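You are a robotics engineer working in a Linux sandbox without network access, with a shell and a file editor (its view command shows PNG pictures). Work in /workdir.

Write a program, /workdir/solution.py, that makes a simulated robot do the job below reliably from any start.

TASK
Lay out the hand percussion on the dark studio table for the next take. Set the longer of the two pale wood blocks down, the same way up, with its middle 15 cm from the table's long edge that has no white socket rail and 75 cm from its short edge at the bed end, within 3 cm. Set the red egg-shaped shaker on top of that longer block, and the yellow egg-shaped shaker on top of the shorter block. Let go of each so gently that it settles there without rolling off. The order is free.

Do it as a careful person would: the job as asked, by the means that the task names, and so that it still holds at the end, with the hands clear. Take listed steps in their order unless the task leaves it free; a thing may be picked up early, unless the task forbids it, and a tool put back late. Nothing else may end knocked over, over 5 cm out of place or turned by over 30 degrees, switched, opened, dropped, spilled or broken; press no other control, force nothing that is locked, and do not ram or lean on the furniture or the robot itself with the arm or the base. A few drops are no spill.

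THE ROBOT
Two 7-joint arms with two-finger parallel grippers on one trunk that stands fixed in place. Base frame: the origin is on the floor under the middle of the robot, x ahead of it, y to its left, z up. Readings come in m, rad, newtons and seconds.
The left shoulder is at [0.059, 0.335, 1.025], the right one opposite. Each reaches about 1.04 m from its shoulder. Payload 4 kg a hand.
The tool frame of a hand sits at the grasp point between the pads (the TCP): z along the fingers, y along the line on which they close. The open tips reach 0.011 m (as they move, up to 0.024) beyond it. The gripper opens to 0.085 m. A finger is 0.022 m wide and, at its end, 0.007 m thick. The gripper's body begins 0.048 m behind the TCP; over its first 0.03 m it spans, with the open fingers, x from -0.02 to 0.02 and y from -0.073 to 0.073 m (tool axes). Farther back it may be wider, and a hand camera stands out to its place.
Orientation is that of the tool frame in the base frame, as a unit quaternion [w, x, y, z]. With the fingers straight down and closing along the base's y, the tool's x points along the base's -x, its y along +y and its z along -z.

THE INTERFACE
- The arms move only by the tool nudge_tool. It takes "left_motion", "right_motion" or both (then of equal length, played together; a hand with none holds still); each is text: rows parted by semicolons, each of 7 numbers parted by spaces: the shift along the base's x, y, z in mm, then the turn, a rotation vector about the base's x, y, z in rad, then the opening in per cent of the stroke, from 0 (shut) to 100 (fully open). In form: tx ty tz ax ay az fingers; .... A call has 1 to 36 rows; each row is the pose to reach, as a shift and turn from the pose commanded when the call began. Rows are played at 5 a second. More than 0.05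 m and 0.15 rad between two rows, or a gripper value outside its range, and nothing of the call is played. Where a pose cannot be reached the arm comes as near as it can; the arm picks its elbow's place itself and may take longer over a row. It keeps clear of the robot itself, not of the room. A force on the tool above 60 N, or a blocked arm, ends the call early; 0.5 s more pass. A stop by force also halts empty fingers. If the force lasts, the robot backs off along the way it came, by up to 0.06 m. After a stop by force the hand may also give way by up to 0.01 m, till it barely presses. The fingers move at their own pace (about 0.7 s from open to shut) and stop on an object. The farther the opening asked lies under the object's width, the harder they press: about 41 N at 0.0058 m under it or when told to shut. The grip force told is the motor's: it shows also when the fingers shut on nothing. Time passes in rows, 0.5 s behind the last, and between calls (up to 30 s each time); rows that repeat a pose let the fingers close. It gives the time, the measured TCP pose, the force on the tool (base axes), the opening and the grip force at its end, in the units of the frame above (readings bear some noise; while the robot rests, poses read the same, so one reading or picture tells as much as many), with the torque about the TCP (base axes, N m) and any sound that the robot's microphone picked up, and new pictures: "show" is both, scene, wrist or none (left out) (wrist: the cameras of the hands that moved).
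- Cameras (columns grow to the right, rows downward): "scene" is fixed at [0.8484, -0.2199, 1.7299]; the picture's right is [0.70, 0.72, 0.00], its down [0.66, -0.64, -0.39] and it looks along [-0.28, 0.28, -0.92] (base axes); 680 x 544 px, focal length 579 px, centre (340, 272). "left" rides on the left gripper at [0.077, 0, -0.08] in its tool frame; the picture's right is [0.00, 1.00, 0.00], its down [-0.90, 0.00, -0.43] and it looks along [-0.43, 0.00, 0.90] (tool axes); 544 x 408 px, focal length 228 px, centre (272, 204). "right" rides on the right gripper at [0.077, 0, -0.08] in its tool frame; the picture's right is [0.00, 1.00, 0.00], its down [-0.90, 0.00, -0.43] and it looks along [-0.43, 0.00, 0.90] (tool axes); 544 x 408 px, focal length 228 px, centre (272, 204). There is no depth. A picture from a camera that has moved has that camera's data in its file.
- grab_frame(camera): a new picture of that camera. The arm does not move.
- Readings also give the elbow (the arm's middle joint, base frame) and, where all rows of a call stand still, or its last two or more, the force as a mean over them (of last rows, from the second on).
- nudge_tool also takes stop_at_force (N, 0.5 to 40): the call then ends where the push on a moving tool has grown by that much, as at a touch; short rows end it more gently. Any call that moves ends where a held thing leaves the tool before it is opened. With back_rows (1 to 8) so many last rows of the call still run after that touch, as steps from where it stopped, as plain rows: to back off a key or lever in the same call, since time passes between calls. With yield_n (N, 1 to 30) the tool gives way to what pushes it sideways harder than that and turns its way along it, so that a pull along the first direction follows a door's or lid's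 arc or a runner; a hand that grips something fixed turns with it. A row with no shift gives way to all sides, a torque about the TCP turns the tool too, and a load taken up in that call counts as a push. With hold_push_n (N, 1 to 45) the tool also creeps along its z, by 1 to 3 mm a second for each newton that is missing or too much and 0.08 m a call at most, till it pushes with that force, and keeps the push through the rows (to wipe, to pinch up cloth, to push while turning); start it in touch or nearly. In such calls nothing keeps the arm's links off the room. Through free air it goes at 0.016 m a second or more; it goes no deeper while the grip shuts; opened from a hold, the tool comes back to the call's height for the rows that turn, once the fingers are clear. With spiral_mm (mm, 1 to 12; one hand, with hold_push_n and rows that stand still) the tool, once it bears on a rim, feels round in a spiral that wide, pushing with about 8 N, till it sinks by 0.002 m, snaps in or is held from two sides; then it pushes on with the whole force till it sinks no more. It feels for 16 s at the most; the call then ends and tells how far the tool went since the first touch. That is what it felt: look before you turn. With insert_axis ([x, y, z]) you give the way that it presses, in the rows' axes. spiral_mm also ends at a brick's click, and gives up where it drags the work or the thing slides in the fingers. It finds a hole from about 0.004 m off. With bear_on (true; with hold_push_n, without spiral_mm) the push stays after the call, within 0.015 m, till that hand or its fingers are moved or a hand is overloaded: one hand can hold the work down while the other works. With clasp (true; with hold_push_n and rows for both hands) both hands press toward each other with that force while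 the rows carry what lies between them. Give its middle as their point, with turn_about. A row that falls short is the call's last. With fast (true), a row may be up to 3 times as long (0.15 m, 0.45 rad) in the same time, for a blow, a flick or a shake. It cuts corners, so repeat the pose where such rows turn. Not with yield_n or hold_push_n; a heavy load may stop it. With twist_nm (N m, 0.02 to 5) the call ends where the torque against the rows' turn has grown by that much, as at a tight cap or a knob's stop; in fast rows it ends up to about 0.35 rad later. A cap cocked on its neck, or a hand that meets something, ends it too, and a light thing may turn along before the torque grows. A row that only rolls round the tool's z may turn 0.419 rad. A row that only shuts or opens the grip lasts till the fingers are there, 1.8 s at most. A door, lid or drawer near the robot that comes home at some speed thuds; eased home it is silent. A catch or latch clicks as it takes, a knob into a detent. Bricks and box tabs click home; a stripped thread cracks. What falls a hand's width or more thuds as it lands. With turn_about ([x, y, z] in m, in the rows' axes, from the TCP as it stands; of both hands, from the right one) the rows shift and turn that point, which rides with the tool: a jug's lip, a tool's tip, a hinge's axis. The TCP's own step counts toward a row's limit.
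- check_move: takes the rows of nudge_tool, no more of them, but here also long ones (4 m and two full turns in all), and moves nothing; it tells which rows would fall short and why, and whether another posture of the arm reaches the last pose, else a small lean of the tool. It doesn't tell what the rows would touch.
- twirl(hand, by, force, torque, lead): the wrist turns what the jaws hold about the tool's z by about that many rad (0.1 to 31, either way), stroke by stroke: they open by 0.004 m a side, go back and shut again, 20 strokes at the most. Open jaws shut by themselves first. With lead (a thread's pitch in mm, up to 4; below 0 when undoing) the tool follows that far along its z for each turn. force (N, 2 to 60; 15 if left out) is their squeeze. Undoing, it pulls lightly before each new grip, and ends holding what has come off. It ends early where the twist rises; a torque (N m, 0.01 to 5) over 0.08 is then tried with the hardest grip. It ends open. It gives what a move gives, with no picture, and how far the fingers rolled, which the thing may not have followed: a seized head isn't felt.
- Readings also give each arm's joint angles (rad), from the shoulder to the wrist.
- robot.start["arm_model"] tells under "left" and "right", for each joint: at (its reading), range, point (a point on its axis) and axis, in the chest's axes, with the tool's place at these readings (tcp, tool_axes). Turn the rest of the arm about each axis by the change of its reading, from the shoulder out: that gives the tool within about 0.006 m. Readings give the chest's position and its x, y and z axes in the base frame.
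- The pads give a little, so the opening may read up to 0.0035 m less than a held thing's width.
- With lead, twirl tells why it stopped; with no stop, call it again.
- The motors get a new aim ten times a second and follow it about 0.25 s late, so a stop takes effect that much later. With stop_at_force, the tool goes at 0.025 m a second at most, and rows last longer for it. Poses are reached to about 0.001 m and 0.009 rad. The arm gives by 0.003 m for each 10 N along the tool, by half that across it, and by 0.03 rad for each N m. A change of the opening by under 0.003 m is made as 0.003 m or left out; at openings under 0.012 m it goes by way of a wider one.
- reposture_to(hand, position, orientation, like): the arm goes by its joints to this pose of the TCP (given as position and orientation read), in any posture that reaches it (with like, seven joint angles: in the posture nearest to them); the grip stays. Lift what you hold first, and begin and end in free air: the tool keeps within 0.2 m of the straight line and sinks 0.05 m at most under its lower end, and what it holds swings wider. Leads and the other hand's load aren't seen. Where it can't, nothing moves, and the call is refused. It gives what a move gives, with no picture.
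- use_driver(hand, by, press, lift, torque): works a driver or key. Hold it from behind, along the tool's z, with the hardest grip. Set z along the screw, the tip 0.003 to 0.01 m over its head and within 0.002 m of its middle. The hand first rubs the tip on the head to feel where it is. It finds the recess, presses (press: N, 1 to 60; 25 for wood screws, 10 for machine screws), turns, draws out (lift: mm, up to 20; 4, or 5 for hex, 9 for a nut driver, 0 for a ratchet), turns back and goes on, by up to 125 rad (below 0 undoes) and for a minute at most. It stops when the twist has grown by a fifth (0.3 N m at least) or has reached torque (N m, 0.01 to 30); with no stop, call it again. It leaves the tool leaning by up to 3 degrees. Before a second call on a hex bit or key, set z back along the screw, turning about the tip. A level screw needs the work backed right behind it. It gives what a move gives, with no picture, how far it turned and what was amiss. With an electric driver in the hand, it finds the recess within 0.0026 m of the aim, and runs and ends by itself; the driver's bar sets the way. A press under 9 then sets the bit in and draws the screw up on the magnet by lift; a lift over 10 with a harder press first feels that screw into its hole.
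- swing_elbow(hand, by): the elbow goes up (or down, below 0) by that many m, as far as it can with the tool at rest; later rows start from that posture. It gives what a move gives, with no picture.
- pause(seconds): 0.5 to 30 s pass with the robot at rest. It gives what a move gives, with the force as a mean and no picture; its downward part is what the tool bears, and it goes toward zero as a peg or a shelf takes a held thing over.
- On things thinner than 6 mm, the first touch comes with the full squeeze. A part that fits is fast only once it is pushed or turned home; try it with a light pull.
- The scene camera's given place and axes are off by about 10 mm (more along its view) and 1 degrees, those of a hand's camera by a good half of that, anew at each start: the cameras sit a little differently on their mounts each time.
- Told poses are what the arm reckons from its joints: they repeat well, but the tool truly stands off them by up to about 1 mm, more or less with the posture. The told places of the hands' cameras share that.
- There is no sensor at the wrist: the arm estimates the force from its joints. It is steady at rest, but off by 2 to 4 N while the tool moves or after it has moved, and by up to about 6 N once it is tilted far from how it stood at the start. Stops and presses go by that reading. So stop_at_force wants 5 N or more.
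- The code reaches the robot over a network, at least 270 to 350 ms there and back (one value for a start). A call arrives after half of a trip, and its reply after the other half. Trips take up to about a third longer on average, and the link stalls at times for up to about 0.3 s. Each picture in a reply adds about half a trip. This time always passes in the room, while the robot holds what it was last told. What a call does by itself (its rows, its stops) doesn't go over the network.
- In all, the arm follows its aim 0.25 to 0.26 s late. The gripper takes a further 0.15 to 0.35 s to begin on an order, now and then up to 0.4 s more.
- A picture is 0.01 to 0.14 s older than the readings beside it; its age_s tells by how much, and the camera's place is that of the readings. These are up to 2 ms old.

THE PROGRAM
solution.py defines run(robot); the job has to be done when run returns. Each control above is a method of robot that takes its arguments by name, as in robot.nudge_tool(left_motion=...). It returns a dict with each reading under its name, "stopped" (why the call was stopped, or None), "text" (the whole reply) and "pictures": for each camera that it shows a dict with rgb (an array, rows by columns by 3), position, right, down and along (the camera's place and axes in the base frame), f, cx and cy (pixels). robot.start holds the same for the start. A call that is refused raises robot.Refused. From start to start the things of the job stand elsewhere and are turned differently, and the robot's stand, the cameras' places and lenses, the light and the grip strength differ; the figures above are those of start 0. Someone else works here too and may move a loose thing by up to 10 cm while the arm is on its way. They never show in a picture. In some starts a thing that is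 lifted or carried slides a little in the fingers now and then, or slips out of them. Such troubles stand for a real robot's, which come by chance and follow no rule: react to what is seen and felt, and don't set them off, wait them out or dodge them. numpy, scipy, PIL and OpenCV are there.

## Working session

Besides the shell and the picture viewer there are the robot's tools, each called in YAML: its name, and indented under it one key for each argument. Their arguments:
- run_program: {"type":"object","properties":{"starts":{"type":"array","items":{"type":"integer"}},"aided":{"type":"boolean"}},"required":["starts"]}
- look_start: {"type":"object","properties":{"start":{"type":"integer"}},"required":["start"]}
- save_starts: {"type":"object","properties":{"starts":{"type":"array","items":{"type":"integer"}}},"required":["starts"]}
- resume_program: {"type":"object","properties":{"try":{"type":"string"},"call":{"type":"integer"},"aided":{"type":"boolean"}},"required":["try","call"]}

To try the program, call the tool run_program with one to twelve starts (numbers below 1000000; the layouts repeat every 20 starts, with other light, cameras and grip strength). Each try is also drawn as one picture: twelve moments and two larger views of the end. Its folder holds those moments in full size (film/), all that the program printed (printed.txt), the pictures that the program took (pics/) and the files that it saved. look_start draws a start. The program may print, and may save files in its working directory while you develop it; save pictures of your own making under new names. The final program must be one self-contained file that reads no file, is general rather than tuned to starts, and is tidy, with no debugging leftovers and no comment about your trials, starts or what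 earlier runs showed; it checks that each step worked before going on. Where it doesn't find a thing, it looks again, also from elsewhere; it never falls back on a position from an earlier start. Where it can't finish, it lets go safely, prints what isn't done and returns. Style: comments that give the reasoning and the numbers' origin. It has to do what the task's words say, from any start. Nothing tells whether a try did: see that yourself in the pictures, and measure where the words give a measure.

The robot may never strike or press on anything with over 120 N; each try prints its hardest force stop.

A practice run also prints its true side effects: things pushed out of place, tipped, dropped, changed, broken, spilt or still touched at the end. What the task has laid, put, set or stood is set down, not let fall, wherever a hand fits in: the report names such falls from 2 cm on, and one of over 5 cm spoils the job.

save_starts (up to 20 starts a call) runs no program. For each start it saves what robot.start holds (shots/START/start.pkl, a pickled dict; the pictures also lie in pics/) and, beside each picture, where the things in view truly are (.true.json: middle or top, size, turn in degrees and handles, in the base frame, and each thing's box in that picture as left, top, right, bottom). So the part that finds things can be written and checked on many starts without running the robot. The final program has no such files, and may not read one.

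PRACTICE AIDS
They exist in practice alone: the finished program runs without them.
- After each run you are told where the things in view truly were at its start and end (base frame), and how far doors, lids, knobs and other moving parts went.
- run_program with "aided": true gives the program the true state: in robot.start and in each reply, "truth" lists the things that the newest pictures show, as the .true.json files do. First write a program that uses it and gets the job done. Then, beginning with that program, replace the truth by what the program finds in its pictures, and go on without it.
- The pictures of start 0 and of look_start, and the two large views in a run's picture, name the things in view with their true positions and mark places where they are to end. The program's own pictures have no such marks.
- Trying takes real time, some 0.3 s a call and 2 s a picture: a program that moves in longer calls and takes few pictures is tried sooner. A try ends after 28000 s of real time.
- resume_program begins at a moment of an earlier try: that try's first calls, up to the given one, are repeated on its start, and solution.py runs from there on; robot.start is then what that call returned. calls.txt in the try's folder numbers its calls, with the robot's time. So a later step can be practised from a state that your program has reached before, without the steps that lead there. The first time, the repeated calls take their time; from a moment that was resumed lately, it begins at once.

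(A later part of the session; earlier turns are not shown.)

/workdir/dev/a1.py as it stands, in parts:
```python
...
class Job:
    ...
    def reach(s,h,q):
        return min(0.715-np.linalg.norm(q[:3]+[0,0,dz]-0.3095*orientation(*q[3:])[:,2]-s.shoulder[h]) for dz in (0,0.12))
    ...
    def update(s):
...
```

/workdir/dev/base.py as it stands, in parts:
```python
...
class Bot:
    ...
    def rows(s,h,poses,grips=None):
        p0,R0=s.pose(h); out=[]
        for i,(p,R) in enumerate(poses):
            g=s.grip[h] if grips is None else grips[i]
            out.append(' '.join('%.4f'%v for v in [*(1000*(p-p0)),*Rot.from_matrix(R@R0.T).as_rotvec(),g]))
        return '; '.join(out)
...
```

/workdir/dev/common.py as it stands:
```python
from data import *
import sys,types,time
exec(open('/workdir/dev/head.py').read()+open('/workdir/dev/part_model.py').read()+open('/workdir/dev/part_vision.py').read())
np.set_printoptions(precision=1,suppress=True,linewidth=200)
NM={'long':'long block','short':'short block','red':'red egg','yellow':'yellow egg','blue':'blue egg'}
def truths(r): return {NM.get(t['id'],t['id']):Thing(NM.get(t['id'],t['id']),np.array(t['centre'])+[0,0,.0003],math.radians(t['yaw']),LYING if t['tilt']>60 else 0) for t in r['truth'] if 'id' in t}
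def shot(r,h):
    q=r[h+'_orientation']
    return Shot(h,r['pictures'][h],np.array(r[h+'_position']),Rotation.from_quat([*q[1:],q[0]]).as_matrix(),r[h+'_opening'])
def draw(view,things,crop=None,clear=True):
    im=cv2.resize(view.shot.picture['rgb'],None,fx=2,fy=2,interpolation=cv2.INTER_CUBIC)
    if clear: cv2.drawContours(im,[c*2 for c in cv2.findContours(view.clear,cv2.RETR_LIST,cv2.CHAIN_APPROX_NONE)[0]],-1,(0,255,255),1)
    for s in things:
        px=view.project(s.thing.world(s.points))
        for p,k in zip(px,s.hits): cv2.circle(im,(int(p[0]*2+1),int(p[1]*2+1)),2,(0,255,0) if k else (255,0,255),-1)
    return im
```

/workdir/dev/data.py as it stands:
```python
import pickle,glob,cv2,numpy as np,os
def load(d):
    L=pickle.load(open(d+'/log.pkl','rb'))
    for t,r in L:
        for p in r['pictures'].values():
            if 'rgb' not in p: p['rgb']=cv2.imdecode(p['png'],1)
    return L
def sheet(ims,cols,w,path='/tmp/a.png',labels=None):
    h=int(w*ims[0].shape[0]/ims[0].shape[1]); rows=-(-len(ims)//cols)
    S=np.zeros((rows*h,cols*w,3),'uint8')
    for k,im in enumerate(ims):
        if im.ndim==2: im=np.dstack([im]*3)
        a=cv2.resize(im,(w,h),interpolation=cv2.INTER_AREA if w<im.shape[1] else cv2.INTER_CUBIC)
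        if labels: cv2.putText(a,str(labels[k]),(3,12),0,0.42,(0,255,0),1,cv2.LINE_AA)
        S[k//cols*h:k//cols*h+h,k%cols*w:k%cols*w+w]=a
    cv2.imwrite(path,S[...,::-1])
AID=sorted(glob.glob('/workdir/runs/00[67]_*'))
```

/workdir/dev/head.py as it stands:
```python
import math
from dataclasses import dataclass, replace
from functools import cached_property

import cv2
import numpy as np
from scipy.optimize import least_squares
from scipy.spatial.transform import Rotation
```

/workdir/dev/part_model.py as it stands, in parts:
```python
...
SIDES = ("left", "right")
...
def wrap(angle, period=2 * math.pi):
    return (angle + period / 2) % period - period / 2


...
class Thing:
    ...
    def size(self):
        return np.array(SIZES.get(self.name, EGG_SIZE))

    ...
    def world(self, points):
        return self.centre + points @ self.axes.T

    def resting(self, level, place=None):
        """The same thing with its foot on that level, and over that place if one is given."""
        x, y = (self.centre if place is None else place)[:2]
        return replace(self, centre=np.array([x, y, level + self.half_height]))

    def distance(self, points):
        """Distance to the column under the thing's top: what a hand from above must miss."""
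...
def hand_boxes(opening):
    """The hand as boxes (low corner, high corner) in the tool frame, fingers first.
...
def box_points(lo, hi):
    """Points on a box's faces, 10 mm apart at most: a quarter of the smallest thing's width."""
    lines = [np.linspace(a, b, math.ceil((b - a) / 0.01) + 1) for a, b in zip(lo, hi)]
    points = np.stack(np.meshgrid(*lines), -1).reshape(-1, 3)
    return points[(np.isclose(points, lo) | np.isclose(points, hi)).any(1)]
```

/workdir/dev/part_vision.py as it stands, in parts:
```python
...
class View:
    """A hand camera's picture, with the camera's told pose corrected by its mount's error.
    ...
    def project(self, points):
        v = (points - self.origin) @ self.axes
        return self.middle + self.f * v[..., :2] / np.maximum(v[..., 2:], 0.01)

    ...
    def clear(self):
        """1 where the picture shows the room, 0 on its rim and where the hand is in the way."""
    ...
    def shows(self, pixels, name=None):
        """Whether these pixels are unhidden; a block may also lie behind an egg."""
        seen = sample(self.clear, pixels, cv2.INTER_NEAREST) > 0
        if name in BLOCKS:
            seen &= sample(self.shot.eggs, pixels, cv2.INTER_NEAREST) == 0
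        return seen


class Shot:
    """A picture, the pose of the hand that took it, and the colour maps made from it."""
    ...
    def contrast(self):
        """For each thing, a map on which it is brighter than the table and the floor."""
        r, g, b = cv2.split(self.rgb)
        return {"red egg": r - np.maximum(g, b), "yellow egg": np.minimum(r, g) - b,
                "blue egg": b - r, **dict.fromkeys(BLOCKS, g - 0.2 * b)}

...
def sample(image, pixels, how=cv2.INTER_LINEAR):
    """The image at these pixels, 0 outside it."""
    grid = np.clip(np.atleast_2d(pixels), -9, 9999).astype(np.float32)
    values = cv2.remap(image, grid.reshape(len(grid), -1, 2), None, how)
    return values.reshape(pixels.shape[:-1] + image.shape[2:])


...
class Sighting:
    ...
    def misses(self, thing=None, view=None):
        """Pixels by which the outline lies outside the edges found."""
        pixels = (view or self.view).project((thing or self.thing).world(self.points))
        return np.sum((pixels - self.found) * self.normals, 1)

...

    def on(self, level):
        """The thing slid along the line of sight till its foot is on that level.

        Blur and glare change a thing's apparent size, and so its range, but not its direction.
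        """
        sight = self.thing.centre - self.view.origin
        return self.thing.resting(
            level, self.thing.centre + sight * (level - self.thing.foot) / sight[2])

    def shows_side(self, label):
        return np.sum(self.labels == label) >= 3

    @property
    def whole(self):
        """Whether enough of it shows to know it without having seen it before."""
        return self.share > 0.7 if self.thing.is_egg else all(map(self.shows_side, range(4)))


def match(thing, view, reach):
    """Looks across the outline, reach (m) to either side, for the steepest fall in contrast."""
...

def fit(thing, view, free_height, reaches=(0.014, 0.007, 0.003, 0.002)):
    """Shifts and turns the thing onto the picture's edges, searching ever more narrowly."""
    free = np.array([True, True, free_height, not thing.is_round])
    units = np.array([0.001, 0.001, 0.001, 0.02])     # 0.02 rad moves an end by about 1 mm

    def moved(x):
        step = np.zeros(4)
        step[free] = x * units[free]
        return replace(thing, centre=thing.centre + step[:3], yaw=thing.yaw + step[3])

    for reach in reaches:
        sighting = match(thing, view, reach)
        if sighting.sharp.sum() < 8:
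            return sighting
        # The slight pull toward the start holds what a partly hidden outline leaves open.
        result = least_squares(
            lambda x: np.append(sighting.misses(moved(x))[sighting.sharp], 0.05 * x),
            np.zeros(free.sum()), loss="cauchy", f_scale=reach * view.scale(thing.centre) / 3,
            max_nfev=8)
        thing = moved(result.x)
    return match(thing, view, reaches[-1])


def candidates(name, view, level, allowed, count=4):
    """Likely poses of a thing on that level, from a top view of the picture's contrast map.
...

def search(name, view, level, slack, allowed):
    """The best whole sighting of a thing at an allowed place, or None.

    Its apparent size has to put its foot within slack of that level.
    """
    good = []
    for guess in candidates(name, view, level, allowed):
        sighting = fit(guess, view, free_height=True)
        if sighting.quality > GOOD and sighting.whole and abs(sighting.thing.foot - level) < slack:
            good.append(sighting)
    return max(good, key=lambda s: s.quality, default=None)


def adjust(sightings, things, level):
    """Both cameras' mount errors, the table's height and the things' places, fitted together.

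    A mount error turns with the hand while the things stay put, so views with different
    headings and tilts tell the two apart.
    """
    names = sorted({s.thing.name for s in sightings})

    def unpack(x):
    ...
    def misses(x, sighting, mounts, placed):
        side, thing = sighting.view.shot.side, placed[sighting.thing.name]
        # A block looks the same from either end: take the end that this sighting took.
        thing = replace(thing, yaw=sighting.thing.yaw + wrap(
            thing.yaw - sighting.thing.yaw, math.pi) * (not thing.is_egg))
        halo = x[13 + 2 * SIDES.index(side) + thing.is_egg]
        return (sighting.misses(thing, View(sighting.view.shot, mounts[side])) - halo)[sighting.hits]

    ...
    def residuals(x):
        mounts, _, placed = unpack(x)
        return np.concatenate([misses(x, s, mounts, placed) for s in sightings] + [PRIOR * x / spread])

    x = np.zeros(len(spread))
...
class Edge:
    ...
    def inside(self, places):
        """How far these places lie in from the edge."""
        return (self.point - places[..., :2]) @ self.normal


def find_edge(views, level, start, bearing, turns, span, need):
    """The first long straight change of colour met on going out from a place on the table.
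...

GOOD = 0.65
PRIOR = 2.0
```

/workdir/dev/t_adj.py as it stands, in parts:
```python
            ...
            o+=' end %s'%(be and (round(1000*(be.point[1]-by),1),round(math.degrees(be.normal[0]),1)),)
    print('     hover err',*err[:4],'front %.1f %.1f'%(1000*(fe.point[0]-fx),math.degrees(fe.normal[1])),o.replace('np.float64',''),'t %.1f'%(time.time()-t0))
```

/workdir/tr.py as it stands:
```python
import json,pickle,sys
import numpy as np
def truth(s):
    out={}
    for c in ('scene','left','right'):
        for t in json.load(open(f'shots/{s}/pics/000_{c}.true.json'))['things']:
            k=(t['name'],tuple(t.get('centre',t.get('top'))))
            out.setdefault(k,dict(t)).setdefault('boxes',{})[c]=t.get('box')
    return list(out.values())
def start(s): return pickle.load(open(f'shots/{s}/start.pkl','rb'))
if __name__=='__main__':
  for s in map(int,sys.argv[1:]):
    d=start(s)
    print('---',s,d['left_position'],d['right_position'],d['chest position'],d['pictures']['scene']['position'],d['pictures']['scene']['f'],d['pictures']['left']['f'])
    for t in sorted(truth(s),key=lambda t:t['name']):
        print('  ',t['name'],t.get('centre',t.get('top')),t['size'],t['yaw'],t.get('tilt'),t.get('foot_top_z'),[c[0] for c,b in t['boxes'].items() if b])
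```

View /tmp/a.png

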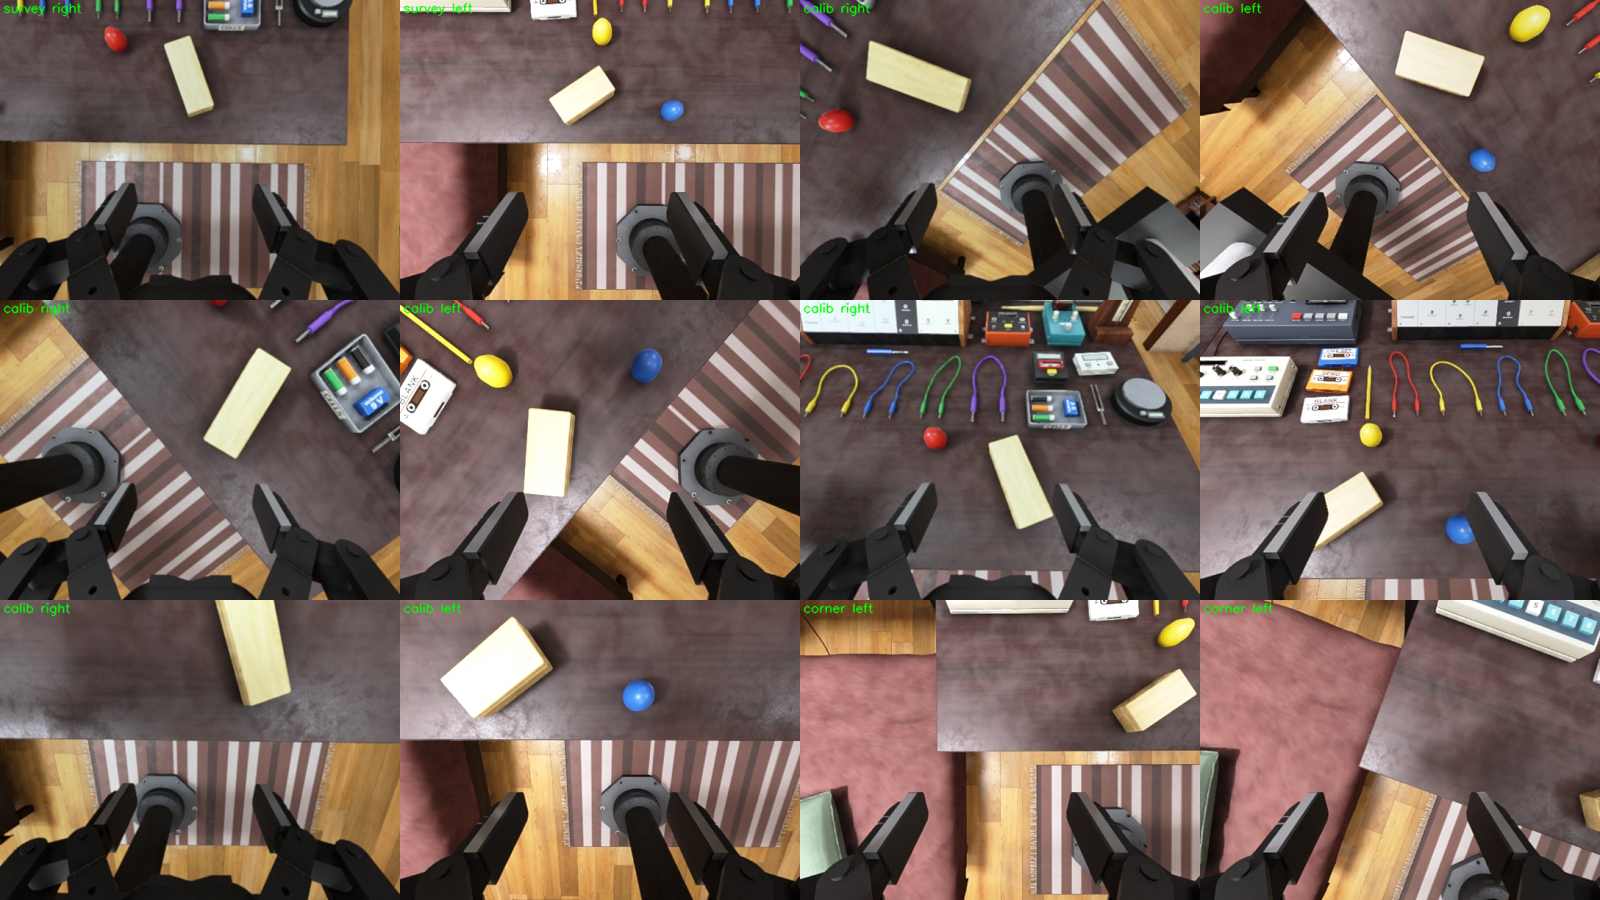

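View /workdir/start0/pics/000_scene.png

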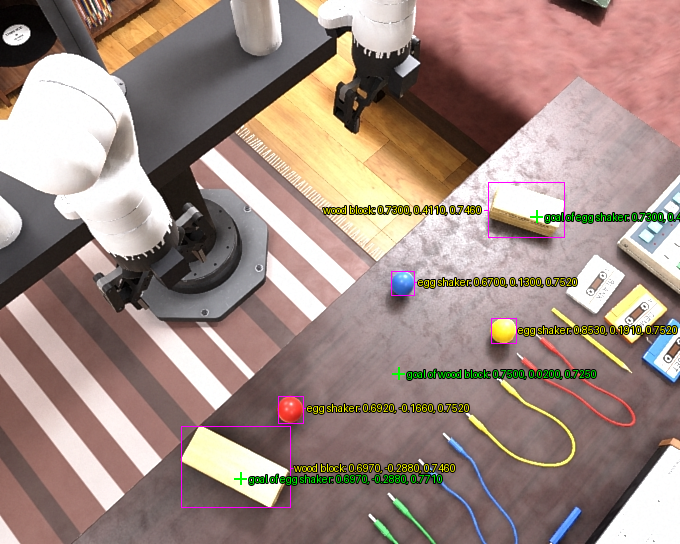

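```bash
cd /workdir; python -c "
import tr,numpy as np
m=tr.start(0)['arm_model']['left']; print(m.keys())
P=np.array(m['point']); print(P, m['tcp'], m['range'])
n=np.linalg.norm
print(n(P[3]-P[1]),n(P[5]-P[3]),n(m['tcp']-P[5]))
for s in range(20):
    T=tr.truth(s); tb=[t for t in T if 'top' in t and 'table' in t['name']][0]['top']; g=np.array([tb[0]+.02,tb[1]+.01])
    print(s,sorted(round(n(np.array(t['centre'][:2])-g),3) for t in T if t['name'] in('egg shaker','wood block')), sorted(round(t['centre'][0]-tb[0]+.13,2) for t in T if t['name'] in('egg shaker','wood block')))
" | sed 's/np.float64//g'
```

```text
dict_keys(['at', 'range', 'point', 'axis', 'slides', 'tcp', 'tool_axes'])
[[ 0.06    0.33   -0.1284]
 [ 0.0593  0.3353  0.    ]
 [ 0.1516  0.3543  0.1882]
 [ 0.2421  0.3614  0.3781]
 [ 0.4152  0.2526  0.3372]
 [ 0.5045  0.1999  0.3156]
 [ 0.5044  0.1996  0.1481]] [0.5045, 0.1994, 0.0061] [[-3.05433, 3.05433], [-2.19911, 2.19911], [-3.05433, 3.05433], [0.03491, 2.53073], [-3.05433, 3.05433], [-2.04204, 2.04204], [-3.05433, 3.05433]]
0.420781011929008 0.31439188920835726 0.3095004038769578
0 [(0.136), (0.195), (0.2), (0.313), (0.392)] [0.07, 0.09, 0.1, 0.13, 0.25]
1 [(0.136), (0.231), (0.274), (0.305), (0.383)] [0.07, 0.1, 0.15, 0.23, 0.24]
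2 [(0.136), (0.172), (0.182), (0.266), (0.321)] [0.05, 0.07, 0.14, 0.21, 0.21]
3 [(0.136), (0.153), (0.177), (0.262), (0.37)] [0.05, 0.07, 0.11, 0.21, 0.24]
4 [(0.136), (0.177), (0.205), (0.27), (0.361)] [0.07, 0.08, 0.13, 0.18, 0.23]
5 [(0.136), (0.188), (0.207), (0.24), (0.411)] [0.02, 0.07, 0.11, 0.19, 0.25]
6 [(0.136), (0.154), (0.215), (0.277), (0.342)] [0.04, 0.07, 0.1, 0.19, 0.21]
7 [(0.136), (0.182), (0.274), (0.302), (0.425)] [0.06, 0.07, 0.07, 0.09, 0.16]
8 [(0.136), (0.205), (0.215), (0.28), (0.413)] [0.07, 0.1, 0.12, 0.14, 0.23]
9 [(0.136), (0.2), (0.309), (0.37), (0.391)] [0.07, 0.09, 0.1, 0.2, 0.21]
10 [(0.136), (0.188), (0.194), (0.219), (0.515)] [0.02, 0.07, 0.17, 0.18, 0.19]
11 [(0.136), (0.186), (0.198), (0.295), (0.374)] [0.07, 0.12, 0.14, 0.16, 0.18]
12 [(0.136), (0.139), (0.309), (0.339), (0.413)] [0.07, 0.1, 0.13, 0.16, 0.2]
13 [(0.132), (0.136), (0.151), (0.227), (0.386)] [0.02, 0.07, 0.08, 0.16, 0.21]
14 [(0.136), (0.219), (0.254), (0.353), (0.392)] [0.02, 0.07, 0.11, 0.14, 0.15]
15 [(0.136), (0.179), (0.182), (0.256), (0.448)] [0.04, 0.07, 0.13, 0.14, 0.25]
16 [(0.136), (0.211), (0.327), (0.395), (0.402)] [0.07, 0.09, 0.1, 0.11, 0.22]
17 [(0.132), (0.135), (0.136), (0.185), (0.516)] [0.02, 0.07, 0.09, 0.11, 0.16]
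18 [(0.136), (0.204), (0.265), (0.28), (0.44)] [0.07, 0.12, 0.12, 0.14, 0.17]
19 [(0.136), (0.172), (0.263), (0.3), (0.361)] [0.07, 0.09, 0.12, 0.16, 0.26]
```

```bash
cd /workdir/dev; cat > t_close.py <<'E'
from common import *
import collections
M=pickle.load(open('ref.pkl','rb')); R=collections.defaultdict(list); rng=np.random.default_rng(0)
for d in AID:
    L=load(d); known={}
    for t,r in L:
        known.update(truths(r)); w=t.split()
        if t=='corner' or t=='survey':
            for h in SIDES:
                if h in r['pictures'] and (t=='corner' or h=='right'):
                    v=View(shot(r,h),M[d,h]); tb=[e for _,q in L[:3] for e in q['truth'] if 'top' in e][0]['top']; sg=1 if h=='left' else -1
                    P=np.array([[tb[0]-.13+a,tb[1]+sg*(.76+b),.725] for a in np.arange(.02,.2,.01) for b in np.arange(.01,.06,.01)]); px=v.project(P); s=v.shows(px)
                    if s.sum()>5: R['beyond '+h].append(cv2.cvtColor(np.median(sample(v.shot.rgb,px)[s],0)[None,None]/255,cv2.COLOR_RGB2HSV)[0,0]*[1,100,100])
        if w[0] in('near','at','carry','low'):
            h=[h for h in SIDES if h in r['pictures']][0]
            v=View(shot(r,h),M[d,h]+np.r_[rng.normal(size=3)*.001,rng.normal(size=3)*.003])
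            n=NM[w[1]]
            if w[0] in('carry','low'):
                if w[1]=='long': continue
                n={'red':'long block','yellow':'short block'}[w[1]]
            th=known[n]; dz=rng.choice([-.002,.002]); g=replace(th,centre=th.centre+[*rng.normal(size=2)*.002,dz])
            for free in (0,1):
                s=fit(g,v,bool(free)); R[w[0],th.is_egg,free].append((s.quality,s.share,np.linalg.norm((s.on(g.foot).centre-th.centre)[:2])*1000,(s.thing.foot-th.foot)*1000))
np.set_printoptions(precision=2)
for k,v in R.items():
    v=np.array(v); print(k,len(v),'min',v.min(0),'med',np.median(v,0),'max',v.max(0),np.sort(v[:,0])[:5])
print(np.sort(wrap(np.array(R['beyond left'])[:,0],360)))
E
python t_close.py
```

```text
beyond right 14 min [29.02 53.4  60.42] med [31.87 57.48 69.52] max [34.15 64.94 79.28] [29.02 30.72 31.03 31.36 31.38]
beyond left 30 min [ 0.77 28.79 33.27] med [ 3.52 36.59 55.71] max [358.79  63.36  76.93] [0.77 1.05 2.4  2.41 2.51]
('near', True, 0) 30 min [ 0.88  1.    0.27 -2.  ] med [0.99 1.   1.46 0.  ] max [1.   1.   2.49 2.  ] [0.88 0.95 0.96 0.96 0.96]
('near', True, 1) 30 min [ 0.88  1.    0.21 -3.86] med [ 0.99  1.    1.45 -0.92] max [1.   1.   2.42 1.76] [0.88 0.94 0.95 0.96 0.96]
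('at', True, 0) 30 min [ 0.5   1.    0.12 -2.  ] med [0.95 1.   1.28 0.  ] max [1.   1.   5.05 2.  ] [0.5  0.86 0.86 0.87 0.88]
('at', True, 1) 30 min [ 0.91  1.    0.25 -3.76] med [ 0.99  1.    1.15 -1.14] max [1.   1.   4.89 0.6 ] [0.91 0.92 0.92 0.93 0.93]
('carry', False, 0) 30 min [ 0.    0.43  0.41 -2.  ] med [0.94 0.55 1.38 2.  ] max [1.   0.7  5.37 2.  ] [0.   0.33 0.33 0.33 0.33]
('carry', False, 1) 30 min [ 0.    0.43  0.05 -4.23] med [ 0.98  0.55  1.25 -1.48] max [1.   0.7  2.91 0.89] [0.   0.92 0.93 0.95 0.95]
('low', False, 0) 30 min [ 0.    0.39  0.46 -2.  ] med [ 0.87  0.49  1.84 -2.  ] max [1.   0.65 4.83 2.  ] [0.   0.31 0.33 0.33 0.33]
('low', False, 1) 30 min [ 0.    0.4   0.37 -3.24] med [ 0.98  0.51  1.63 -1.4 ] max [1.   0.64 3.22 0.65] [0.   0.83 0.87 0.89 0.92]
('near', False, 0) 21 min [ 0.33  0.6   0.31 -2.  ] med [ 1.    0.87  1.38 -2.  ] max [1.   1.   2.69 2.  ] [0.33 0.37 0.37 0.38 0.38]
('near', False, 1) 21 min [ 1.    0.6   0.14 -4.63] med [ 1.    0.87  1.36 -1.64] max [1.   1.   4.12 1.63] [1. 1. 1. 1. 1.]
('at', False, 0) 15 min [ 0.31  0.56  0.7  -2.  ] med [0.33 0.58 2.27 2.  ] max [0.96 0.63 4.07 2.  ] [0.31 0.32 0.32 0.33 0.33]
('at', False, 1) 15 min [ 0.83  0.58  0.55 -3.71] med [ 0.92  0.63  1.76 -2.02] max [ 1.    0.68  3.66 -0.35] [0.83 0.84 0.87 0.88 0.88]
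[-1.21  0.77  1.05  2.4   2.41  2.51  2.51  2.51  2.55  2.59  2.84  3.    3.17  3.18  3.47  3.51  3.53  3.77  4.08  4.19  4.28  4.37  5.02  5.26  5.37  5.42  5.45  7.27 25.37 26.03]
```

```bash
cd /workdir/dev
python - <<'E'
s=open('part_vision.py').read()
s=s.replace('''

GOOD = 0.65
PRIOR = 2.0''','')
s=s.replace('''    def on(self, level):
        """The thing slid''','''    @property
    def good(self):
        """A true match scores near 1; a block with one side missing cannot get over 0.4."""
        return self.quality > 0.65

    def on(self, level):
        """The thing slid''')
a=s.index('def search(');b=s.index('def adjust(')
s=s[:a]+'''def search(name, view, level, slack, allowed):
    """The best whole sighting of a thing at an allowed place, or None.

    Its apparent size has to put its foot within slack of that level.
    """
    sightings = []
    for guess in candidates(name, view, level, allowed):
        poses = [fit(guess, view)]
        if guess.is_egg and view.calibrated and poses[0].quality < 0.8:
            # Not quite the outline of a standing egg: it may have fallen over.
            poses += [fit(replace(poses[0].thing, lean=LYING, yaw=yaw), view)
                      for yaw in np.arange(6) * math.tau / 6]
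        sightings += [s for s in poses if s.good and s.whole and abs(s.thing.foot - level) < slack]
    return max(sightings, key=lambda s: s.quality, default=None)


'''+s[b:]
s=s.replace('def fit(thing, view, free_height, reaches=','def fit(thing, view, reaches=').replace('[True, True, free_height, not','[True, True, True, not')
s=s.replace('''        return np.concatenate([misses(x, s, mounts, placed) for s in sightings] + [PRIOR * x / spread])
''','''        # Neighbouring outline points share their errors, so the priors get twice their weight.
        return np.concatenate([misses(x, s, mounts, placed) for s in sightings] + [2 * x / spread])
''')
s=s.rstrip()+'''


def colours_beside(edge, views, level, offsets, span):
    """Hue, saturation and value seen on a strip at these offsets outward of an edge."""
    out, across = np.meshgrid(np.arange(*offsets, 0.01), np.arange(*span, 0.01))
    places = edge.point + out[..., None] * edge.normal + across[..., None] * edge.along
    points = np.dstack([places, np.full_like(out, level)])
    colours = [sample(cv2.cvtColor(view.shot.rgb / 255, cv2.COLOR_RGB2HSV), view.project(points),
                      cv2.INTER_NEAREST)[view.shows(view.project(points))] for view in views]
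    return np.vstack(colours).T


'''
open('part_vision.py','w').write(s)
E
cat > part_motion.py <<'E'
# ---------------------------------------------------------------- moving

STROKE = 0.085
# The hand camera in the tool frame, and a line of sight 10 degrees above its axis: that part
# of its picture is clear of the fingers.
CAMERA = np.array([0.077, 0.0, -0.08])
CLEAR_SIGHT = np.array([-0.27, 0.0, 0.96])
PLUMB = math.radians(25)    # the hand's tilt at which its camera looks straight down


class Snag(Exception):
    """A step did not go as planned."""


def orientation(heading, tilt):
    """Tool axes: the fingers lean toward the heading, under the camera, and close level."""
    return Rotation.from_euler("ZY", [heading, -tilt]).as_matrix() @ np.diag([1.0, -1.0, -1.0])


def raised(pose, by):
    return pose + [0, 0, by, 0, 0]


class Arms:
    """The two arms. A pose is the TCP's x, y and z with the hand's heading and tilt."""

    def __init__(self, robot):
        self.robot, self.state = robot, dict(robot.start)
        self.grip = dict.fromkeys(SIDES, STROKE)
        self.heading, self.shoulder = {}, {}
        for side in SIDES:
            model = robot.start["arm_model"][side]
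            shoulder, elbow, wrist = np.array(model["point"])[[1, 3, 5]]
            self.shoulder[side] = shoulder + robot.start["chest position"]
            self.hand_length = math.dist(wrist, model["tcp"])
            # 20 mm short of the stretched arm, where the elbow locks.
            self.span = math.dist(shoulder, elbow) + math.dist(elbow, wrist) - 0.02
            # Headings are not wrapped but counted like the last joint's reading, so that
            # the way to heading 0 is the way to the middle of that joint's range.
            self.heading[side] = model["at"][6] * model["axis"][6][2]

    def tool(self, side):
        w, x, y, z = self.state[f"{side}_orientation"]
        position = np.array(self.state[f"{side}_position"])
        return position, Rotation.from_quat([x, y, z, w]).as_matrix()

    def pose(self, side):
        position, axes = self.tool(side)
        turn = wrap(math.atan2(axes[0, 1], -axes[1, 1]) - self.heading[side])
        return np.array([*position, self.heading[side] + turn, math.atan2(axes[2, 0], -axes[2, 2])])

    def opening(self, side):
        return self.state[f"{side}_opening"]

    def shot(self, side):
        return Shot(side, self.state["pictures"][side], *self.tool(side), self.opening(side))

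    def nearest(self, place):
        return min(SIDES, key=lambda side: math.dist(self.shoulder[side][:2], place[:2]))

    def bearing(self, side, place):
        """The heading from the shoulder to a place: the one that the arm takes most easily."""
        x, y = place[:2] - self.shoulder[side][:2]
        return math.atan2(y, x)

    def reaches(self, side, pose):
        wrist = pose[:3] - self.hand_length * orientation(*pose[3:])[:, 2]
        # Beyond 110 degrees from the bearing the last joint nears the end of its range.
        return (math.dist(wrist, self.shoulder[side]) < self.span
                and abs(pose[3] - self.bearing(side, pose)) < math.radians(110))

    def aimed(self, side, point, height, heading=0.0, tilt=PLUMB):
        """A pose that has the camera at that height over a point, looking at it.

        If it is out of reach, the camera stays back; its wide lens still takes the point in.
        """
        axes = orientation(heading, tilt)
        sight = axes @ CLEAR_SIGHT
        pose = np.array([*(point + sight * height / sight[2] - axes @ CAMERA), heading, tilt])
        for _ in range(40):
            if not self.reaches(side, pose):
                pose[:2] += 0.02 * (self.shoulder[side][:2] - pose[:2])
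        return pose

    def play(self, rows, **options):
        motions = {f"{side}_motion": "; ".join(" ".join(f"{v:.4f}" for v in row) for row in part)
                   for side, part in rows.items()}
        self.state.update(self.robot.nudge_tool(**motions, **options))
        return self.state["stopped"]

    def move(self, goals, step=0.04, look=False, touch=None):
        """Takes the hands straight to their goal poses, by `step` a row.

        Tells whether a push of `touch` newtons ended the move; any other early end is a Snag.
        """
        starts = {side: self.pose(side) for side in goals}
        ways = {side: goals[side] - starts[side] for side in goals}
        # The steps keep a margin under a row's limits of 0.05 m and 0.15 rad.
        count = math.ceil(max(max(np.linalg.norm(way[:3]) / step, np.linalg.norm(way[3:]) / 0.125)
                              for way in ways.values()) + 1e-6)
        # A last row at rest lets the arm catch up before its picture is taken.
        shares = np.append(np.arange(1, count + 1) / count, [1.0] * look)
        parts = np.array_split(shares, math.ceil(len(shares) / 36))
        for part in parts:
            poses = {side: starts[side] + part[:, None] * ways[side] for side in goals}
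            options = {"stop_at_force": touch} if touch else {}
            if look and part is parts[-1]:
                options["show"] = "wrist"
            stopped = self.play({side: [self.row(side, pose) for pose in poses[side]]
                                 for side in goals}, **options)
            for side in goals:
                self.heading[side] = poses[side][len(part) // 2, 3]
            if stopped and touch and "force" in stopped:
                return True
            if stopped:
                raise Snag(f"a move was cut short: {stopped}")
        for side, goal in goals.items():
            # Several times the 1 mm and 0.009 rad to which the arm reaches a pose.
            if np.any(abs(self.pose(side) - goal) > [0.004] * 3 + [0.05] * 2):
                raise Snag(f"the {side} hand fell short")
        return False

    def row(self, side, pose):
        position, axes = self.tool(side)
        turn = Rotation.from_matrix(orientation(*pose[3:]) @ axes.T).as_rotvec()
        return [*(1000 * (pose[:3] - position)), *turn, 100 * self.grip[side] / STROKE]

    def fingers(self, side, opening, rows=1):
        """Opens or shuts the fingers; more rows make it gentler."""
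        openings = np.linspace(self.grip[side], opening, rows + 1)[1:]
        self.grip[side] = opening
        self.play({side: [[0] * 6 + [100 * width / STROKE] for width in openings]})


# ---------------------------------------------------------------- planning

HEADINGS = np.radians(np.arange(-180, 180, 10))
TILTS = np.radians(np.arange(10, 41, 5))    # steeper, the arm is short; flatter, the wrist is low
HOVER, NEAR = 0.125, 0.06                   # heights over a grasp from which it is checked
AMPLE = 0.015                               # room that is several times the errors of seeing


@cache
def hand_points(opening):
    return np.vstack([box_points(lo, hi) for lo, hi in hand_boxes(opening)])


def holding(thing, heading, tilt):
    """The pose that has a thing between the pads.

    The shut fingertips hang up to 24 mm under the TCP; 29 mm keeps them off what the thing
    stands on. A standing egg is taken higher, with its waist in the middle of the pads.
    """
    rise = (0.033 if thing.is_round else 0.029) - thing.half_height
    along = orientation(heading, tilt)[:, 2]
    return np.array([*(thing.centre + along * rise / along[2]), heading, tilt])


def room(points, pose, obstacles):
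    """Least distance from points that ride with the tool to the obstacles, AMPLE at most."""
    points = pose[:3] + points @ orientation(*pose[3:]).T
    return min([AMPLE] + [thing.distance(points).min() for thing in obstacles
                          if math.dist(thing.centre[:2], pose[:2]) < 0.3])


@dataclass(frozen=True, eq=False)
class Grasp:
    """A hand at a thing: the opening before and after the hold, and the pose."""
    thing: Thing
    side: str
    opening: float
    pose: np.ndarray

    @cached_property
    def points(self):
        """The open hand and its load, in the tool frame."""
        thing = self.thing
        load = EGG_MESH if thing.is_egg else box_points(-thing.size / 2, thing.size / 2)
        load = (thing.world(load) - self.pose[:3]) @ orientation(*self.pose[3:])
        return np.vstack([hand_points(self.opening), load])


def best_pose(arms, side, thing, headings, tilt, points, obstacles, preferred):
    """The merit and pose of the best way to hold a thing where it is, or None.

    The merit is the room around the hand, less 2 mm for each radian off the preferred heading.
    """
    bearing = arms.bearing(side, thing.centre)
    best = None
    for heading in sorted(bearing + wrap(headings - bearing), key=lambda h: abs(h - preferred)):
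        cost = 0.002 * abs(heading - preferred)
        if best and best[0] >= AMPLE - cost:
            break
        pose = holding(thing, heading, tilt)
        if arms.reaches(side, pose) and arms.reaches(side, raised(pose, HOVER)):
            gap = room(points, pose, obstacles)
            # Under 3 mm, the errors of seeing may turn a gap into a touch.
            if gap > 0.003 and not (best and best[0] >= gap - cost):
                best = gap - cost, pose
    return best


def plan_release(arms, grasp, target, things):
    """The merit and pose of the best way to set a held thing down as the target, or None."""
    obstacles = [t for t in things if t.name != target.name and not t.bears(target)]
    preferred = grasp.pose[3]
    for block in things:
        if target.lean and block.bears(target):
            # A lying egg rolls across its axis: give it the block's length to do so.
            preferred += wrap(block.yaw + math.pi / 2 - preferred, math.pi)
    return best_pose(arms, grasp.side, target, grasp.pose[3] + HEADINGS, grasp.pose[4],
                     grasp.points, obstacles, preferred)


def plan_grasp(arms, thing, target, things, sides):
    """The grasp that leaves the most room at both ends of the way.

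    Its tilt serves at both ends, so that the thing stays the same way up.
    """
    obstacles = [t for t in things if t.name != thing.name and not t.bears(thing)]
    headings = HEADINGS if thing.is_round else thing.yaw + np.array([0, math.pi])
    # 13 mm to spare at each finger, or 7 mm where neighbours are close.
    openings = np.minimum(thing.size[1] + np.array([0.026, 0.014]), STROKE)
    options = []
    for side, opening, tilt in itertools.product(sides, openings, TILTS):
        pick = best_pose(arms, side, thing, headings, tilt, hand_points(opening), obstacles,
                         arms.bearing(side, thing.centre))
        grasp = pick and Grasp(thing, side, opening, pick[1])
        release = grasp and plan_release(arms, grasp, target, things)
        if release:
            # The tighter end counts most; the rest breaks ties by a millimetre or two.
            tight, wide = sorted([pick[0], release[0]])
            options.append((tight + 0.3 * wide + 0.2 * opening - 0.01 * abs(tilt - PLUMB)
                            - 0.01 * math.dist(thing.centre, arms.shoulder[side]), grasp))
    if not options:
        raise Snag(f"there is no room or reach to move the {thing.name}")
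    return max(options, key=lambda option: option[0])[1]


def carrying_height(grasp, start, end, things):
    """The lowest TCP height at which hand and load pass from pose to pose with ample room.

    It begins 40 mm over the table, clear of leads and the like, and at 130 mm it is over an
    egg on a block. Carried low, a thing that slips has little way to fall.
    """
    obstacles = [t for t in things if t.name != grasp.thing.name]
    for height in grasp.pose[2] + np.arange(0.04, 0.13, 0.005):
        way = np.linspace(start, end, 24)
        way[:, 2] = height
        if all(room(grasp.points, pose, obstacles) >= AMPLE for pose in way):
            break
    return height


E
cat > part_job.py <<'E'
# ---------------------------------------------------------------- the job

FROM_LONG_EDGE, FROM_BED_END = 0.15, 0.75
BEARERS = {"yellow egg": "short block", "red egg": "long block"}
# The long block goes to its place bare; only then does it get its egg.
STEPS = ("yellow egg", "long block", "red egg")
USUAL_LEVEL = 0.74      # a table's usual height, taken only until this one is measured
WORK_DEPTH = 0.45       # how far in from the near edge the arms reach
# Camera height (m), heading and tilt (degrees) of views that differ enough to calibrate by.
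# They keep the fingers 0.15 m or more over a table whose height is not known yet.
CALIBRATION_VIEWS = ((0.33, 55, 10), (0.29, 0, 50), (0.30, -55, 25), (0.30, 0, 12))


class Job:
    def __init__(self, robot):
        self.arms = Arms(robot)
        self.mounts = dict.fromkeys(SIDES)
        self.level = USUAL_LEVEL
        self.front = self.goal = None
        self.things = {}
        self.whereabouts = {}   # where each thing was last seen or felt

    # ------------------------------------------------------------ looking

    def station(self, side):
        """Where a hand waits: before its shoulder, with a view of its half of the table."""
        return np.array([0.64, self.arms.shoulder[side][1], self.level + 0.29, 0.0, PLUMB])

    def look(self, goals, **options):
        self.arms.move(goals, look=True, **options)
        return [self.view(side) for side in goals]

    def view(self, side):
        return View(self.arms.shot(side), self.mounts[side])

    def make_way(self, side):
        """Sends the other hand to its station."""
        other = SIDES[side == SIDES[0]]
        if math.dist(self.arms.pose(other), self.station(other)) > 0.03:
            self.arms.move({other: self.station(other)})

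    def on_table(self, places):
        """Whether places may be on the table; the floor is of pale wood too."""
        if self.front is None:
            return True
        return (self.front.inside(places) > -0.01) & (self.front.inside(places) < WORK_DEPTH)

    def sight(self, name, view):
        """A sighting of the thing, where it was or else anywhere in the view, or None."""
        # Apparent size gives a range to some 15 mm; the usual table height is as far off again.
        slack = 0.03 if view.calibrated else 0.06
        if name in self.things:
            known = self.things[name]
            if match(known, view, 0.002).share < 0.4:
                return None
            sighting = fit(known, view)
            if sighting.good and abs(sighting.thing.foot - known.foot) < slack:
                return sighting
        # An egg may stand on the table or a block's height above it.
        rise = SIZES["long block"][2] / 2 * (name in EGGS and view.calibrated)
        return search(name, view, self.level + rise, slack + rise, self.on_table)

    def settled(self, sighting):
        """The sighted thing on what bears it: the table or, for an egg, perhaps a block."""
        low = sighting.on(self.level)
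        for block in self.things.values():
            if block.bears(sighting.on(block.top)) and low.is_egg:
                # Glare makes an egg look up to 10 mm too low: the divide lies under half way.
                if sighting.thing.foot > self.level + 0.016 or block.distance(low.centre) < 0.01:
                    return sighting.on(block.top)
        return low

    def observe(self, view, held=None):
        """Takes note of the things that a view shows, and gives their sightings by name."""
        seen = {}
        for name in BLOCKS + EGGS:
            sighting = None if name == held else self.sight(name, view)
            if sighting:
                seen[name] = sighting
                self.things[name] = self.settled(sighting)
                self.whereabouts[name] = self.things[name].centre
        return seen

    def lookouts(self, name):
        """Places to look for a thing from: around where it was, then along the whole table."""
        views = []
        if name in self.whereabouts:
            place = self.whereabouts[name][:2]
            views += [(place, 0.27, 0.0), (place, 0.36, 0.7), (place, 0.36, -0.7)]
        middle = self.front.point - FROM_LONG_EDGE * self.front.normal
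        for heading in (0.0, 0.7):
            views += [(np.array([middle[0], y]), 0.36, heading) for y in (0.55, 0.2, -0.2, -0.55)]
        for place, height, heading in views:
            side = self.arms.nearest(place)
            yield side, self.arms.aimed(side, np.append(place, self.level), height, heading)

    def find(self, name):
        """Looks until the thing is seen, and with it whatever it stands on."""
        for side, pose in self.lookouts(name):
            self.make_way(side)
            view, = self.look({side: pose})
            if name in self.observe(view):
                return
            self.things.pop(name, None)
        raise Snag(f"the {name} is nowhere to be seen")

    # ------------------------------------------------------------ measuring the table

    def find_front(self, views):
        """Finds the table's long edge on the robot's side, going out from among the eggs."""
        eggs = [self.things[name].centre[:2] for name in EGGS if name in self.things]
        if not eggs:
            raise Snag("no shaker is in view")
        # 50 mm farther in, the start is clear of the edge even if the eggs are at it.
        front = find_edge(views, self.level, np.mean(eggs, 0) + [0.05, 0.0], math.pi,
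                          np.radians(np.arange(-15, 16)), (-0.4, 0.4), need=0.6)
        if front is None:
            raise Snag("the table's near edge is not to be seen")
        _, _, value = colours_beside(front, views, self.level, (-0.08, -0.01), (-0.4, 0.4))
        if np.median(value) > 0.85:
            raise Snag("the near edge has the white rail; the bare one is out of reach")
        self.front = front

    def survey(self, shift):
        """Finds the things, the table's height and near edge, and the cameras' mount errors."""
        self.mounts, self.front, self.things = dict.fromkeys(SIDES), None, {}
        overview = self.look({side: self.station(side) + [shift, 0, 0, 0, 0] for side in SIDES})
        for view, name in itertools.product(overview, EGGS):
            sighting = self.sight(name, view)
            if sighting:
                self.things[name] = sighting.on(self.level)
        self.find_front(overview)
        sightings = [s for view in overview for s in self.observe(view).values()]
        aims = {}
        for side in SIDES:
            near = [t.centre for t in self.things.values() if self.arms.nearest(t.centre) == side]
            x, y, _ = np.mean(near, 0) if near else self.station(side)[:3]
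            # 0.22 m or more to their own sides, the hands stay well apart.
            aims[side] = np.array([x + shift, math.copysign(max(abs(y), 0.22), y), self.level])
        for height, *angles in CALIBRATION_VIEWS:
            for view in self.look({side: self.arms.aimed(side, aims[side], height,
                                                         *np.radians(angles)) for side in SIDES}):
                sightings += self.observe(view).values()
        # Each camera needs its six unknowns fixed from at least four views.
        for side in SIDES:
            if len({id(s.view) for s in sightings if s.view.shot.side == side}) < 4:
                raise Snag(f"the {side} camera saw too little to be calibrated")
        mounts, level, things, miss = adjust(sightings, self.things, self.level)
        # Edges are found to about 0.3 px; twice that means that something has moved meanwhile.
        if miss > 0.6:
            raise Snag("the views do not agree")
        self.mounts, self.level, self.things = mounts, level, things
        self.find_front([View(view.shot, mounts[view.shot.side]) for view in overview])

    def find_goal(self, shift):
        """Finds the short edge with the bed beyond it, and from both edges the block's place."""
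        front = self.front
        for side, way in zip(SIDES, (-front.along, front.along)):
            # The edge has to lie FROM_BED_END out from a place that the arms can reach.
            corner = front.point + way * (FROM_BED_END - 0.05 + shift - front.point @ way)
            self.make_way(side)
            aim = np.append(corner - 0.12 * front.normal, self.level)
            views = self.look({side: self.arms.aimed(side, aim, 0.36)})
            # The table is a rectangle, and its gear lies more than 0.28 m in from the front.
            end = find_edge(views, self.level, corner - 0.3 * way - 0.15 * front.normal,
                            math.atan2(way[1], way[0]), [0.0], (-0.13, 0.13), need=0.8)
            if end is None:
                continue
            # The bed's cover is a dull red, of a hue near 0 degrees; the floor's is over 30.
            hue, saturation, _ = colours_beside(end, views, self.level, (0.02, 0.15), (-0.15, 0.15))
            if hue.size and np.mean((abs(wrap(hue, 360)) < 17) & (saturation > 0.2)) > 0.4:
                normals = np.array([front.normal, end.normal])
                self.goal = np.linalg.solve(normals, [front.point @ front.normal - FROM_LONG_EDGE,
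                                                      end.point @ end.normal - FROM_BED_END])
                return
        raise Snag("no short edge with the bed beyond it is to be seen")

    # ------------------------------------------------------------ moving a thing

    def done(self, name):
        """Whether the thing was last seen where the task wants it."""
        thing = self.things.get(name)
        if thing and name == "long block":
            # Half of the 30 mm allowed; the other half is for the errors of measuring.
            return math.dist(thing.centre[:2], self.goal) < 0.015
        block = self.things.get(BEARERS.get(name))
        return bool(thing and block and block.bears(thing, margin=0.012))

    def in_the_way(self):
        """An egg that has to be set aside before the long block can go to its place."""
        for name in BEARERS:
            egg = self.things.get(name)
            # 75 mm: half the block's width, an egg's radius and a finger between them.
            if egg and (self.things["long block"].bears(egg)
                        or math.dist(egg.centre[:2], self.goal) < 0.075):
                return name
        return None

    def target(self, name):
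        """The thing as it is to be set down."""
        thing = self.things[name]
        if name == "long block":
            return thing.resting(self.level, self.goal)
        if name == "red egg" and not self.done("long block"):
            return self.aside(thing)
        block = self.things[BEARERS[name]]
        return thing.resting(block.top, block.centre)

    def aside(self, egg):
        """The egg at the nearest free place in line with the goal, a block's length from it."""
        places = [egg.resting(self.level, self.goal + self.front.along * offset)
                  for offset in np.arange(-0.5, 0.5, 0.02) if abs(offset) > 0.16]
        others = [t for t in self.things.values() if t.name != egg.name]
        # 70 mm around its middle are room for the open hand.
        return max(places, key=lambda place: min([0.07] + [t.distance(place.centre) for t in others])
                   - 0.01 * math.dist(place.centre, egg.centre))

    def confirm(self, thing, side, tolerance):
        """Makes sure from the hand's newest picture that a thing is where it was taken to be."""
        if thing.name not in self.observe(self.view(side)):
            self.things.pop(thing.name)
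            raise Snag(f"the {thing.name} is not where it was")
        if self.things[thing.name].shift_from(thing) > tolerance:
            raise Snag(f"the {thing.name} has moved")
        return self.things[thing.name]

    def approach(self, name):
        """Brings an open hand round the thing, checking on the way that it is still there."""
        arms, thing = self.arms, self.things[name]
        grasp = plan_grasp(arms, thing, self.target(name), self.things.values(), SIDES)
        side = grasp.side
        self.make_way(side)
        arms.grip[side] = grasp.opening
        arms.move({side: raised(grasp.pose, HOVER)}, look=True)
        # Seen from afar a place is good to 10 mm, from right above to 2 or 3 mm.
        thing = self.confirm(thing, side, 0.015)
        grasp = plan_grasp(arms, thing, self.target(name), self.things.values(), [side])
        arms.grip[side] = grasp.opening
        arms.move({side: raised(grasp.pose, HOVER)})
        arms.move({side: raised(grasp.pose, NEAR)}, step=0.03, look=True)
        self.confirm(thing, side, 0.005)
        # 10 N is well over the 4 N by which the force reading errs in motion.
        if arms.move({side: grasp.pose}, step=0.005, look=True, touch=10):
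            raise Snag(f"the hand met something beside the {name}")
        self.confirm(thing, side, 0.007)
        return grasp

    def holds(self, grasp):
        """Whether the fingers stand at the thing's width, less up to 4 mm that the pads give."""
        return abs(self.arms.opening(grasp.side) - grasp.thing.size[1]) < 0.0048

    def carry(self, grasp, pose, **options):
        """Moves the loaded hand as Arms.move does, and makes sure that the load came along."""
        try:
            return self.arms.move({grasp.side: pose}, **options)
        finally:
            self.whereabouts[grasp.thing.name] = self.arms.pose(grasp.side)[:3]
            if not self.holds(grasp):
                raise Snag(f"the {grasp.thing.name} is not in the fingers")

    def bring(self, grasp, target):
        """Carries the load over to the target, and gives the pose in which to let it go.

        `target` is a function, as the block that an egg is to go on may be moved meanwhile.
        """
        side, name = grasp.side, grasp.thing.name
        for attempt in range(4):
            planned = target()
            release = plan_release(self.arms, grasp, planned, self.things.values())
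            if release is None:
                break
            start, end = self.arms.pose(side), release[1]
            # From 50 mm short, the place lies ahead of the load in the picture.
            short = end - 0.05 * np.array([math.cos(end[3]), math.sin(end[3]), 0, 0, 0])
            height = max(carrying_height(grasp, a, b, self.things.values())
                         for a, b in ((start, short), (short, end)))
            # Each further look is from higher up, where more of the table shows.
            height += 0.04 * attempt
            start, short, over = (raised(pose, height - pose[2]) for pose in (start, short, end))
            self.carry(grasp, start, step=0.015)
            self.carry(grasp, short, step=0.025, look=True)
            bearers = {t.name for t in self.things.values() if t.bears(planned)}
            if (bearers <= self.observe(self.view(side), held=name).keys()
                    and math.dist(target().centre, planned.centre) < 0.008):
                release = plan_release(self.arms, grasp, target(), self.things.values())
                if release and abs(release[1][3] - end[3]) < 0.4:
                    self.carry(grasp, raised(release[1], height - release[1][2]), step=0.015)
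                    return release[1]
        raise Snag(f"the place for the {name} is not clear")

    def touch_down(self, grasp, pose):
        """Lowers the load until it bears; it may have slid in the fingers, so by touch."""
        if not self.carry(grasp, raised(pose, 0.008), step=0.005, touch=10):
            # Rows of 1 mm and the least force that the arm can feel make the touch gentle.
            # Should the load slide instead, the fingertips themselves land within 12 mm.
            if not self.carry(grasp, raised(pose, -0.012), step=0.001, touch=5):
                raise Snag(f"nothing bears the {grasp.thing.name} where it was to go")
        first = self.arms.pose(grasp.side)
        if first[2] > pose[2] + 0.004:
            # That is early. The force reading errs by nearly as much as a touch: feel again.
            self.carry(grasp, raised(first, 0.002), step=0.002)
            self.carry(grasp, raised(pose, -0.012), step=0.001, touch=5)
            if self.arms.pose(grasp.side)[2] > pose[2] + 0.025:
                raise Snag(f"something is under the {grasp.thing.name}")

    def withdraw(self, side, opening):
        """Opens slowly, so that a thing rights itself between the pads, and lifts the hand off."""
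        self.arms.fingers(side, opening, rows=5)
        self.rise(side)

    def rise(self, side):
        """Lifts an empty hand straight up, clear even of an egg on a block."""
        pose = self.arms.pose(side)
        if pose[2] < self.level + 0.15:
            self.arms.move({side: raised(pose, self.level + 0.16 - pose[2])}, step=0.015)

    def transfer(self, name):
        """Moves a thing to its target. If that fails, it is put back where it was taken."""
        grasp = self.approach(name)
        side, width = grasp.side, grasp.thing.size[1]
        # Nearly shut, then slowly, so that the pads centre the thing without a knock. 6 mm
        # under its width gives the full grip.
        self.arms.fingers(side, width + 0.004)
        self.arms.fingers(side, width - 0.006, rows=3)
        try:
            if not self.holds(grasp):
                raise Snag(f"the fingers missed the {name}")
            self.touch_down(grasp, self.bring(grasp, lambda: self.target(name)))
        except TROUBLES:
            if self.holds(grasp):
                self.put_back(grasp)
            raise
        finally:
            del self.things[name]
            self.withdraw(side, grasp.opening)

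    def put_back(self, grasp):
        """Sets the load down where it came from or, failing that, right where the hand is."""
        try:
            self.touch_down(grasp, self.bring(grasp, lambda: grasp.thing))
        except TROUBLES:
            pose = self.arms.pose(grasp.side)
            self.carry(grasp, raised(pose, self.level + 0.02 - pose[2]), step=0.002, touch=5)

    # ------------------------------------------------------------ the whole

    def attempt(self, action, *arguments):
        """Tells whether the action went through; if not, says why and lifts the hands clear."""
        try:
            action(*arguments)
            return True
        except TROUBLES as trouble:
            print(trouble)
        for side in SIDES:
            with contextlib.suppress(*TROUBLES):
                self.rise(side)
        return False

    def step(self, name):
        """Finds what a step needs and, unless it is done, moves its thing and looks at it."""
        for needed in (BEARERS.get(name, name), name):
            if needed not in self.things:
                self.find(needed)
        if not self.done(name):
            name = name == "long block" and self.in_the_way() or name
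            self.transfer(name)
            self.find(name)

    def check(self):
        """Looks at both blocks and their eggs once more from above."""
        for name in ("long block", "red egg", "short block", "yellow egg"):
            self.find(name)

    def undone(self):
        return [name for name in STEPS if self.goal is None or not self.done(name)]

    def work(self):
        # A measurement that fails is taken again from 60 mm to either side.
        for measure in (self.survey, self.find_goal):
            if not any(self.attempt(measure, shift) for shift in (0.0, 0.06, -0.06, 0.0)):
                return
        # A thing that moves or slips costs a few turns; more than 8 mean that it cannot be done.
        turns = dict.fromkeys(STEPS, 8)
        for _ in range(3):
            while ready := [name for name in self.undone() if turns[name]
                            and (name != "red egg" or self.done("long block"))]:
                turns[ready[0]] -= 1
                self.attempt(self.step, ready[0])
            self.attempt(self.check)
            if not any(turns[name] for name in self.undone()):
                return


def run(robot):
    job = Job(robot)
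    job.work()
    job.attempt(job.arms.move, {side: job.station(side) for side in SIDES})
    for name in STEPS:
        place = f"on the {BEARERS[name]}" if name in BEARERS else "at its place"
        print(f"NOT DONE: the {name} is not {place}" if name in job.undone()
              else f"done: the {name} is {place}")
E
cat > head.py <<'E'
import contextlib
import itertools
import math
from dataclasses import dataclass, replace
from functools import cache, cached_property

import cv2
import numpy as np
from scipy.optimize import least_squares
from scipy.spatial.transform import Rotation

E
python --version
```

```text
Python 3.13.15
```

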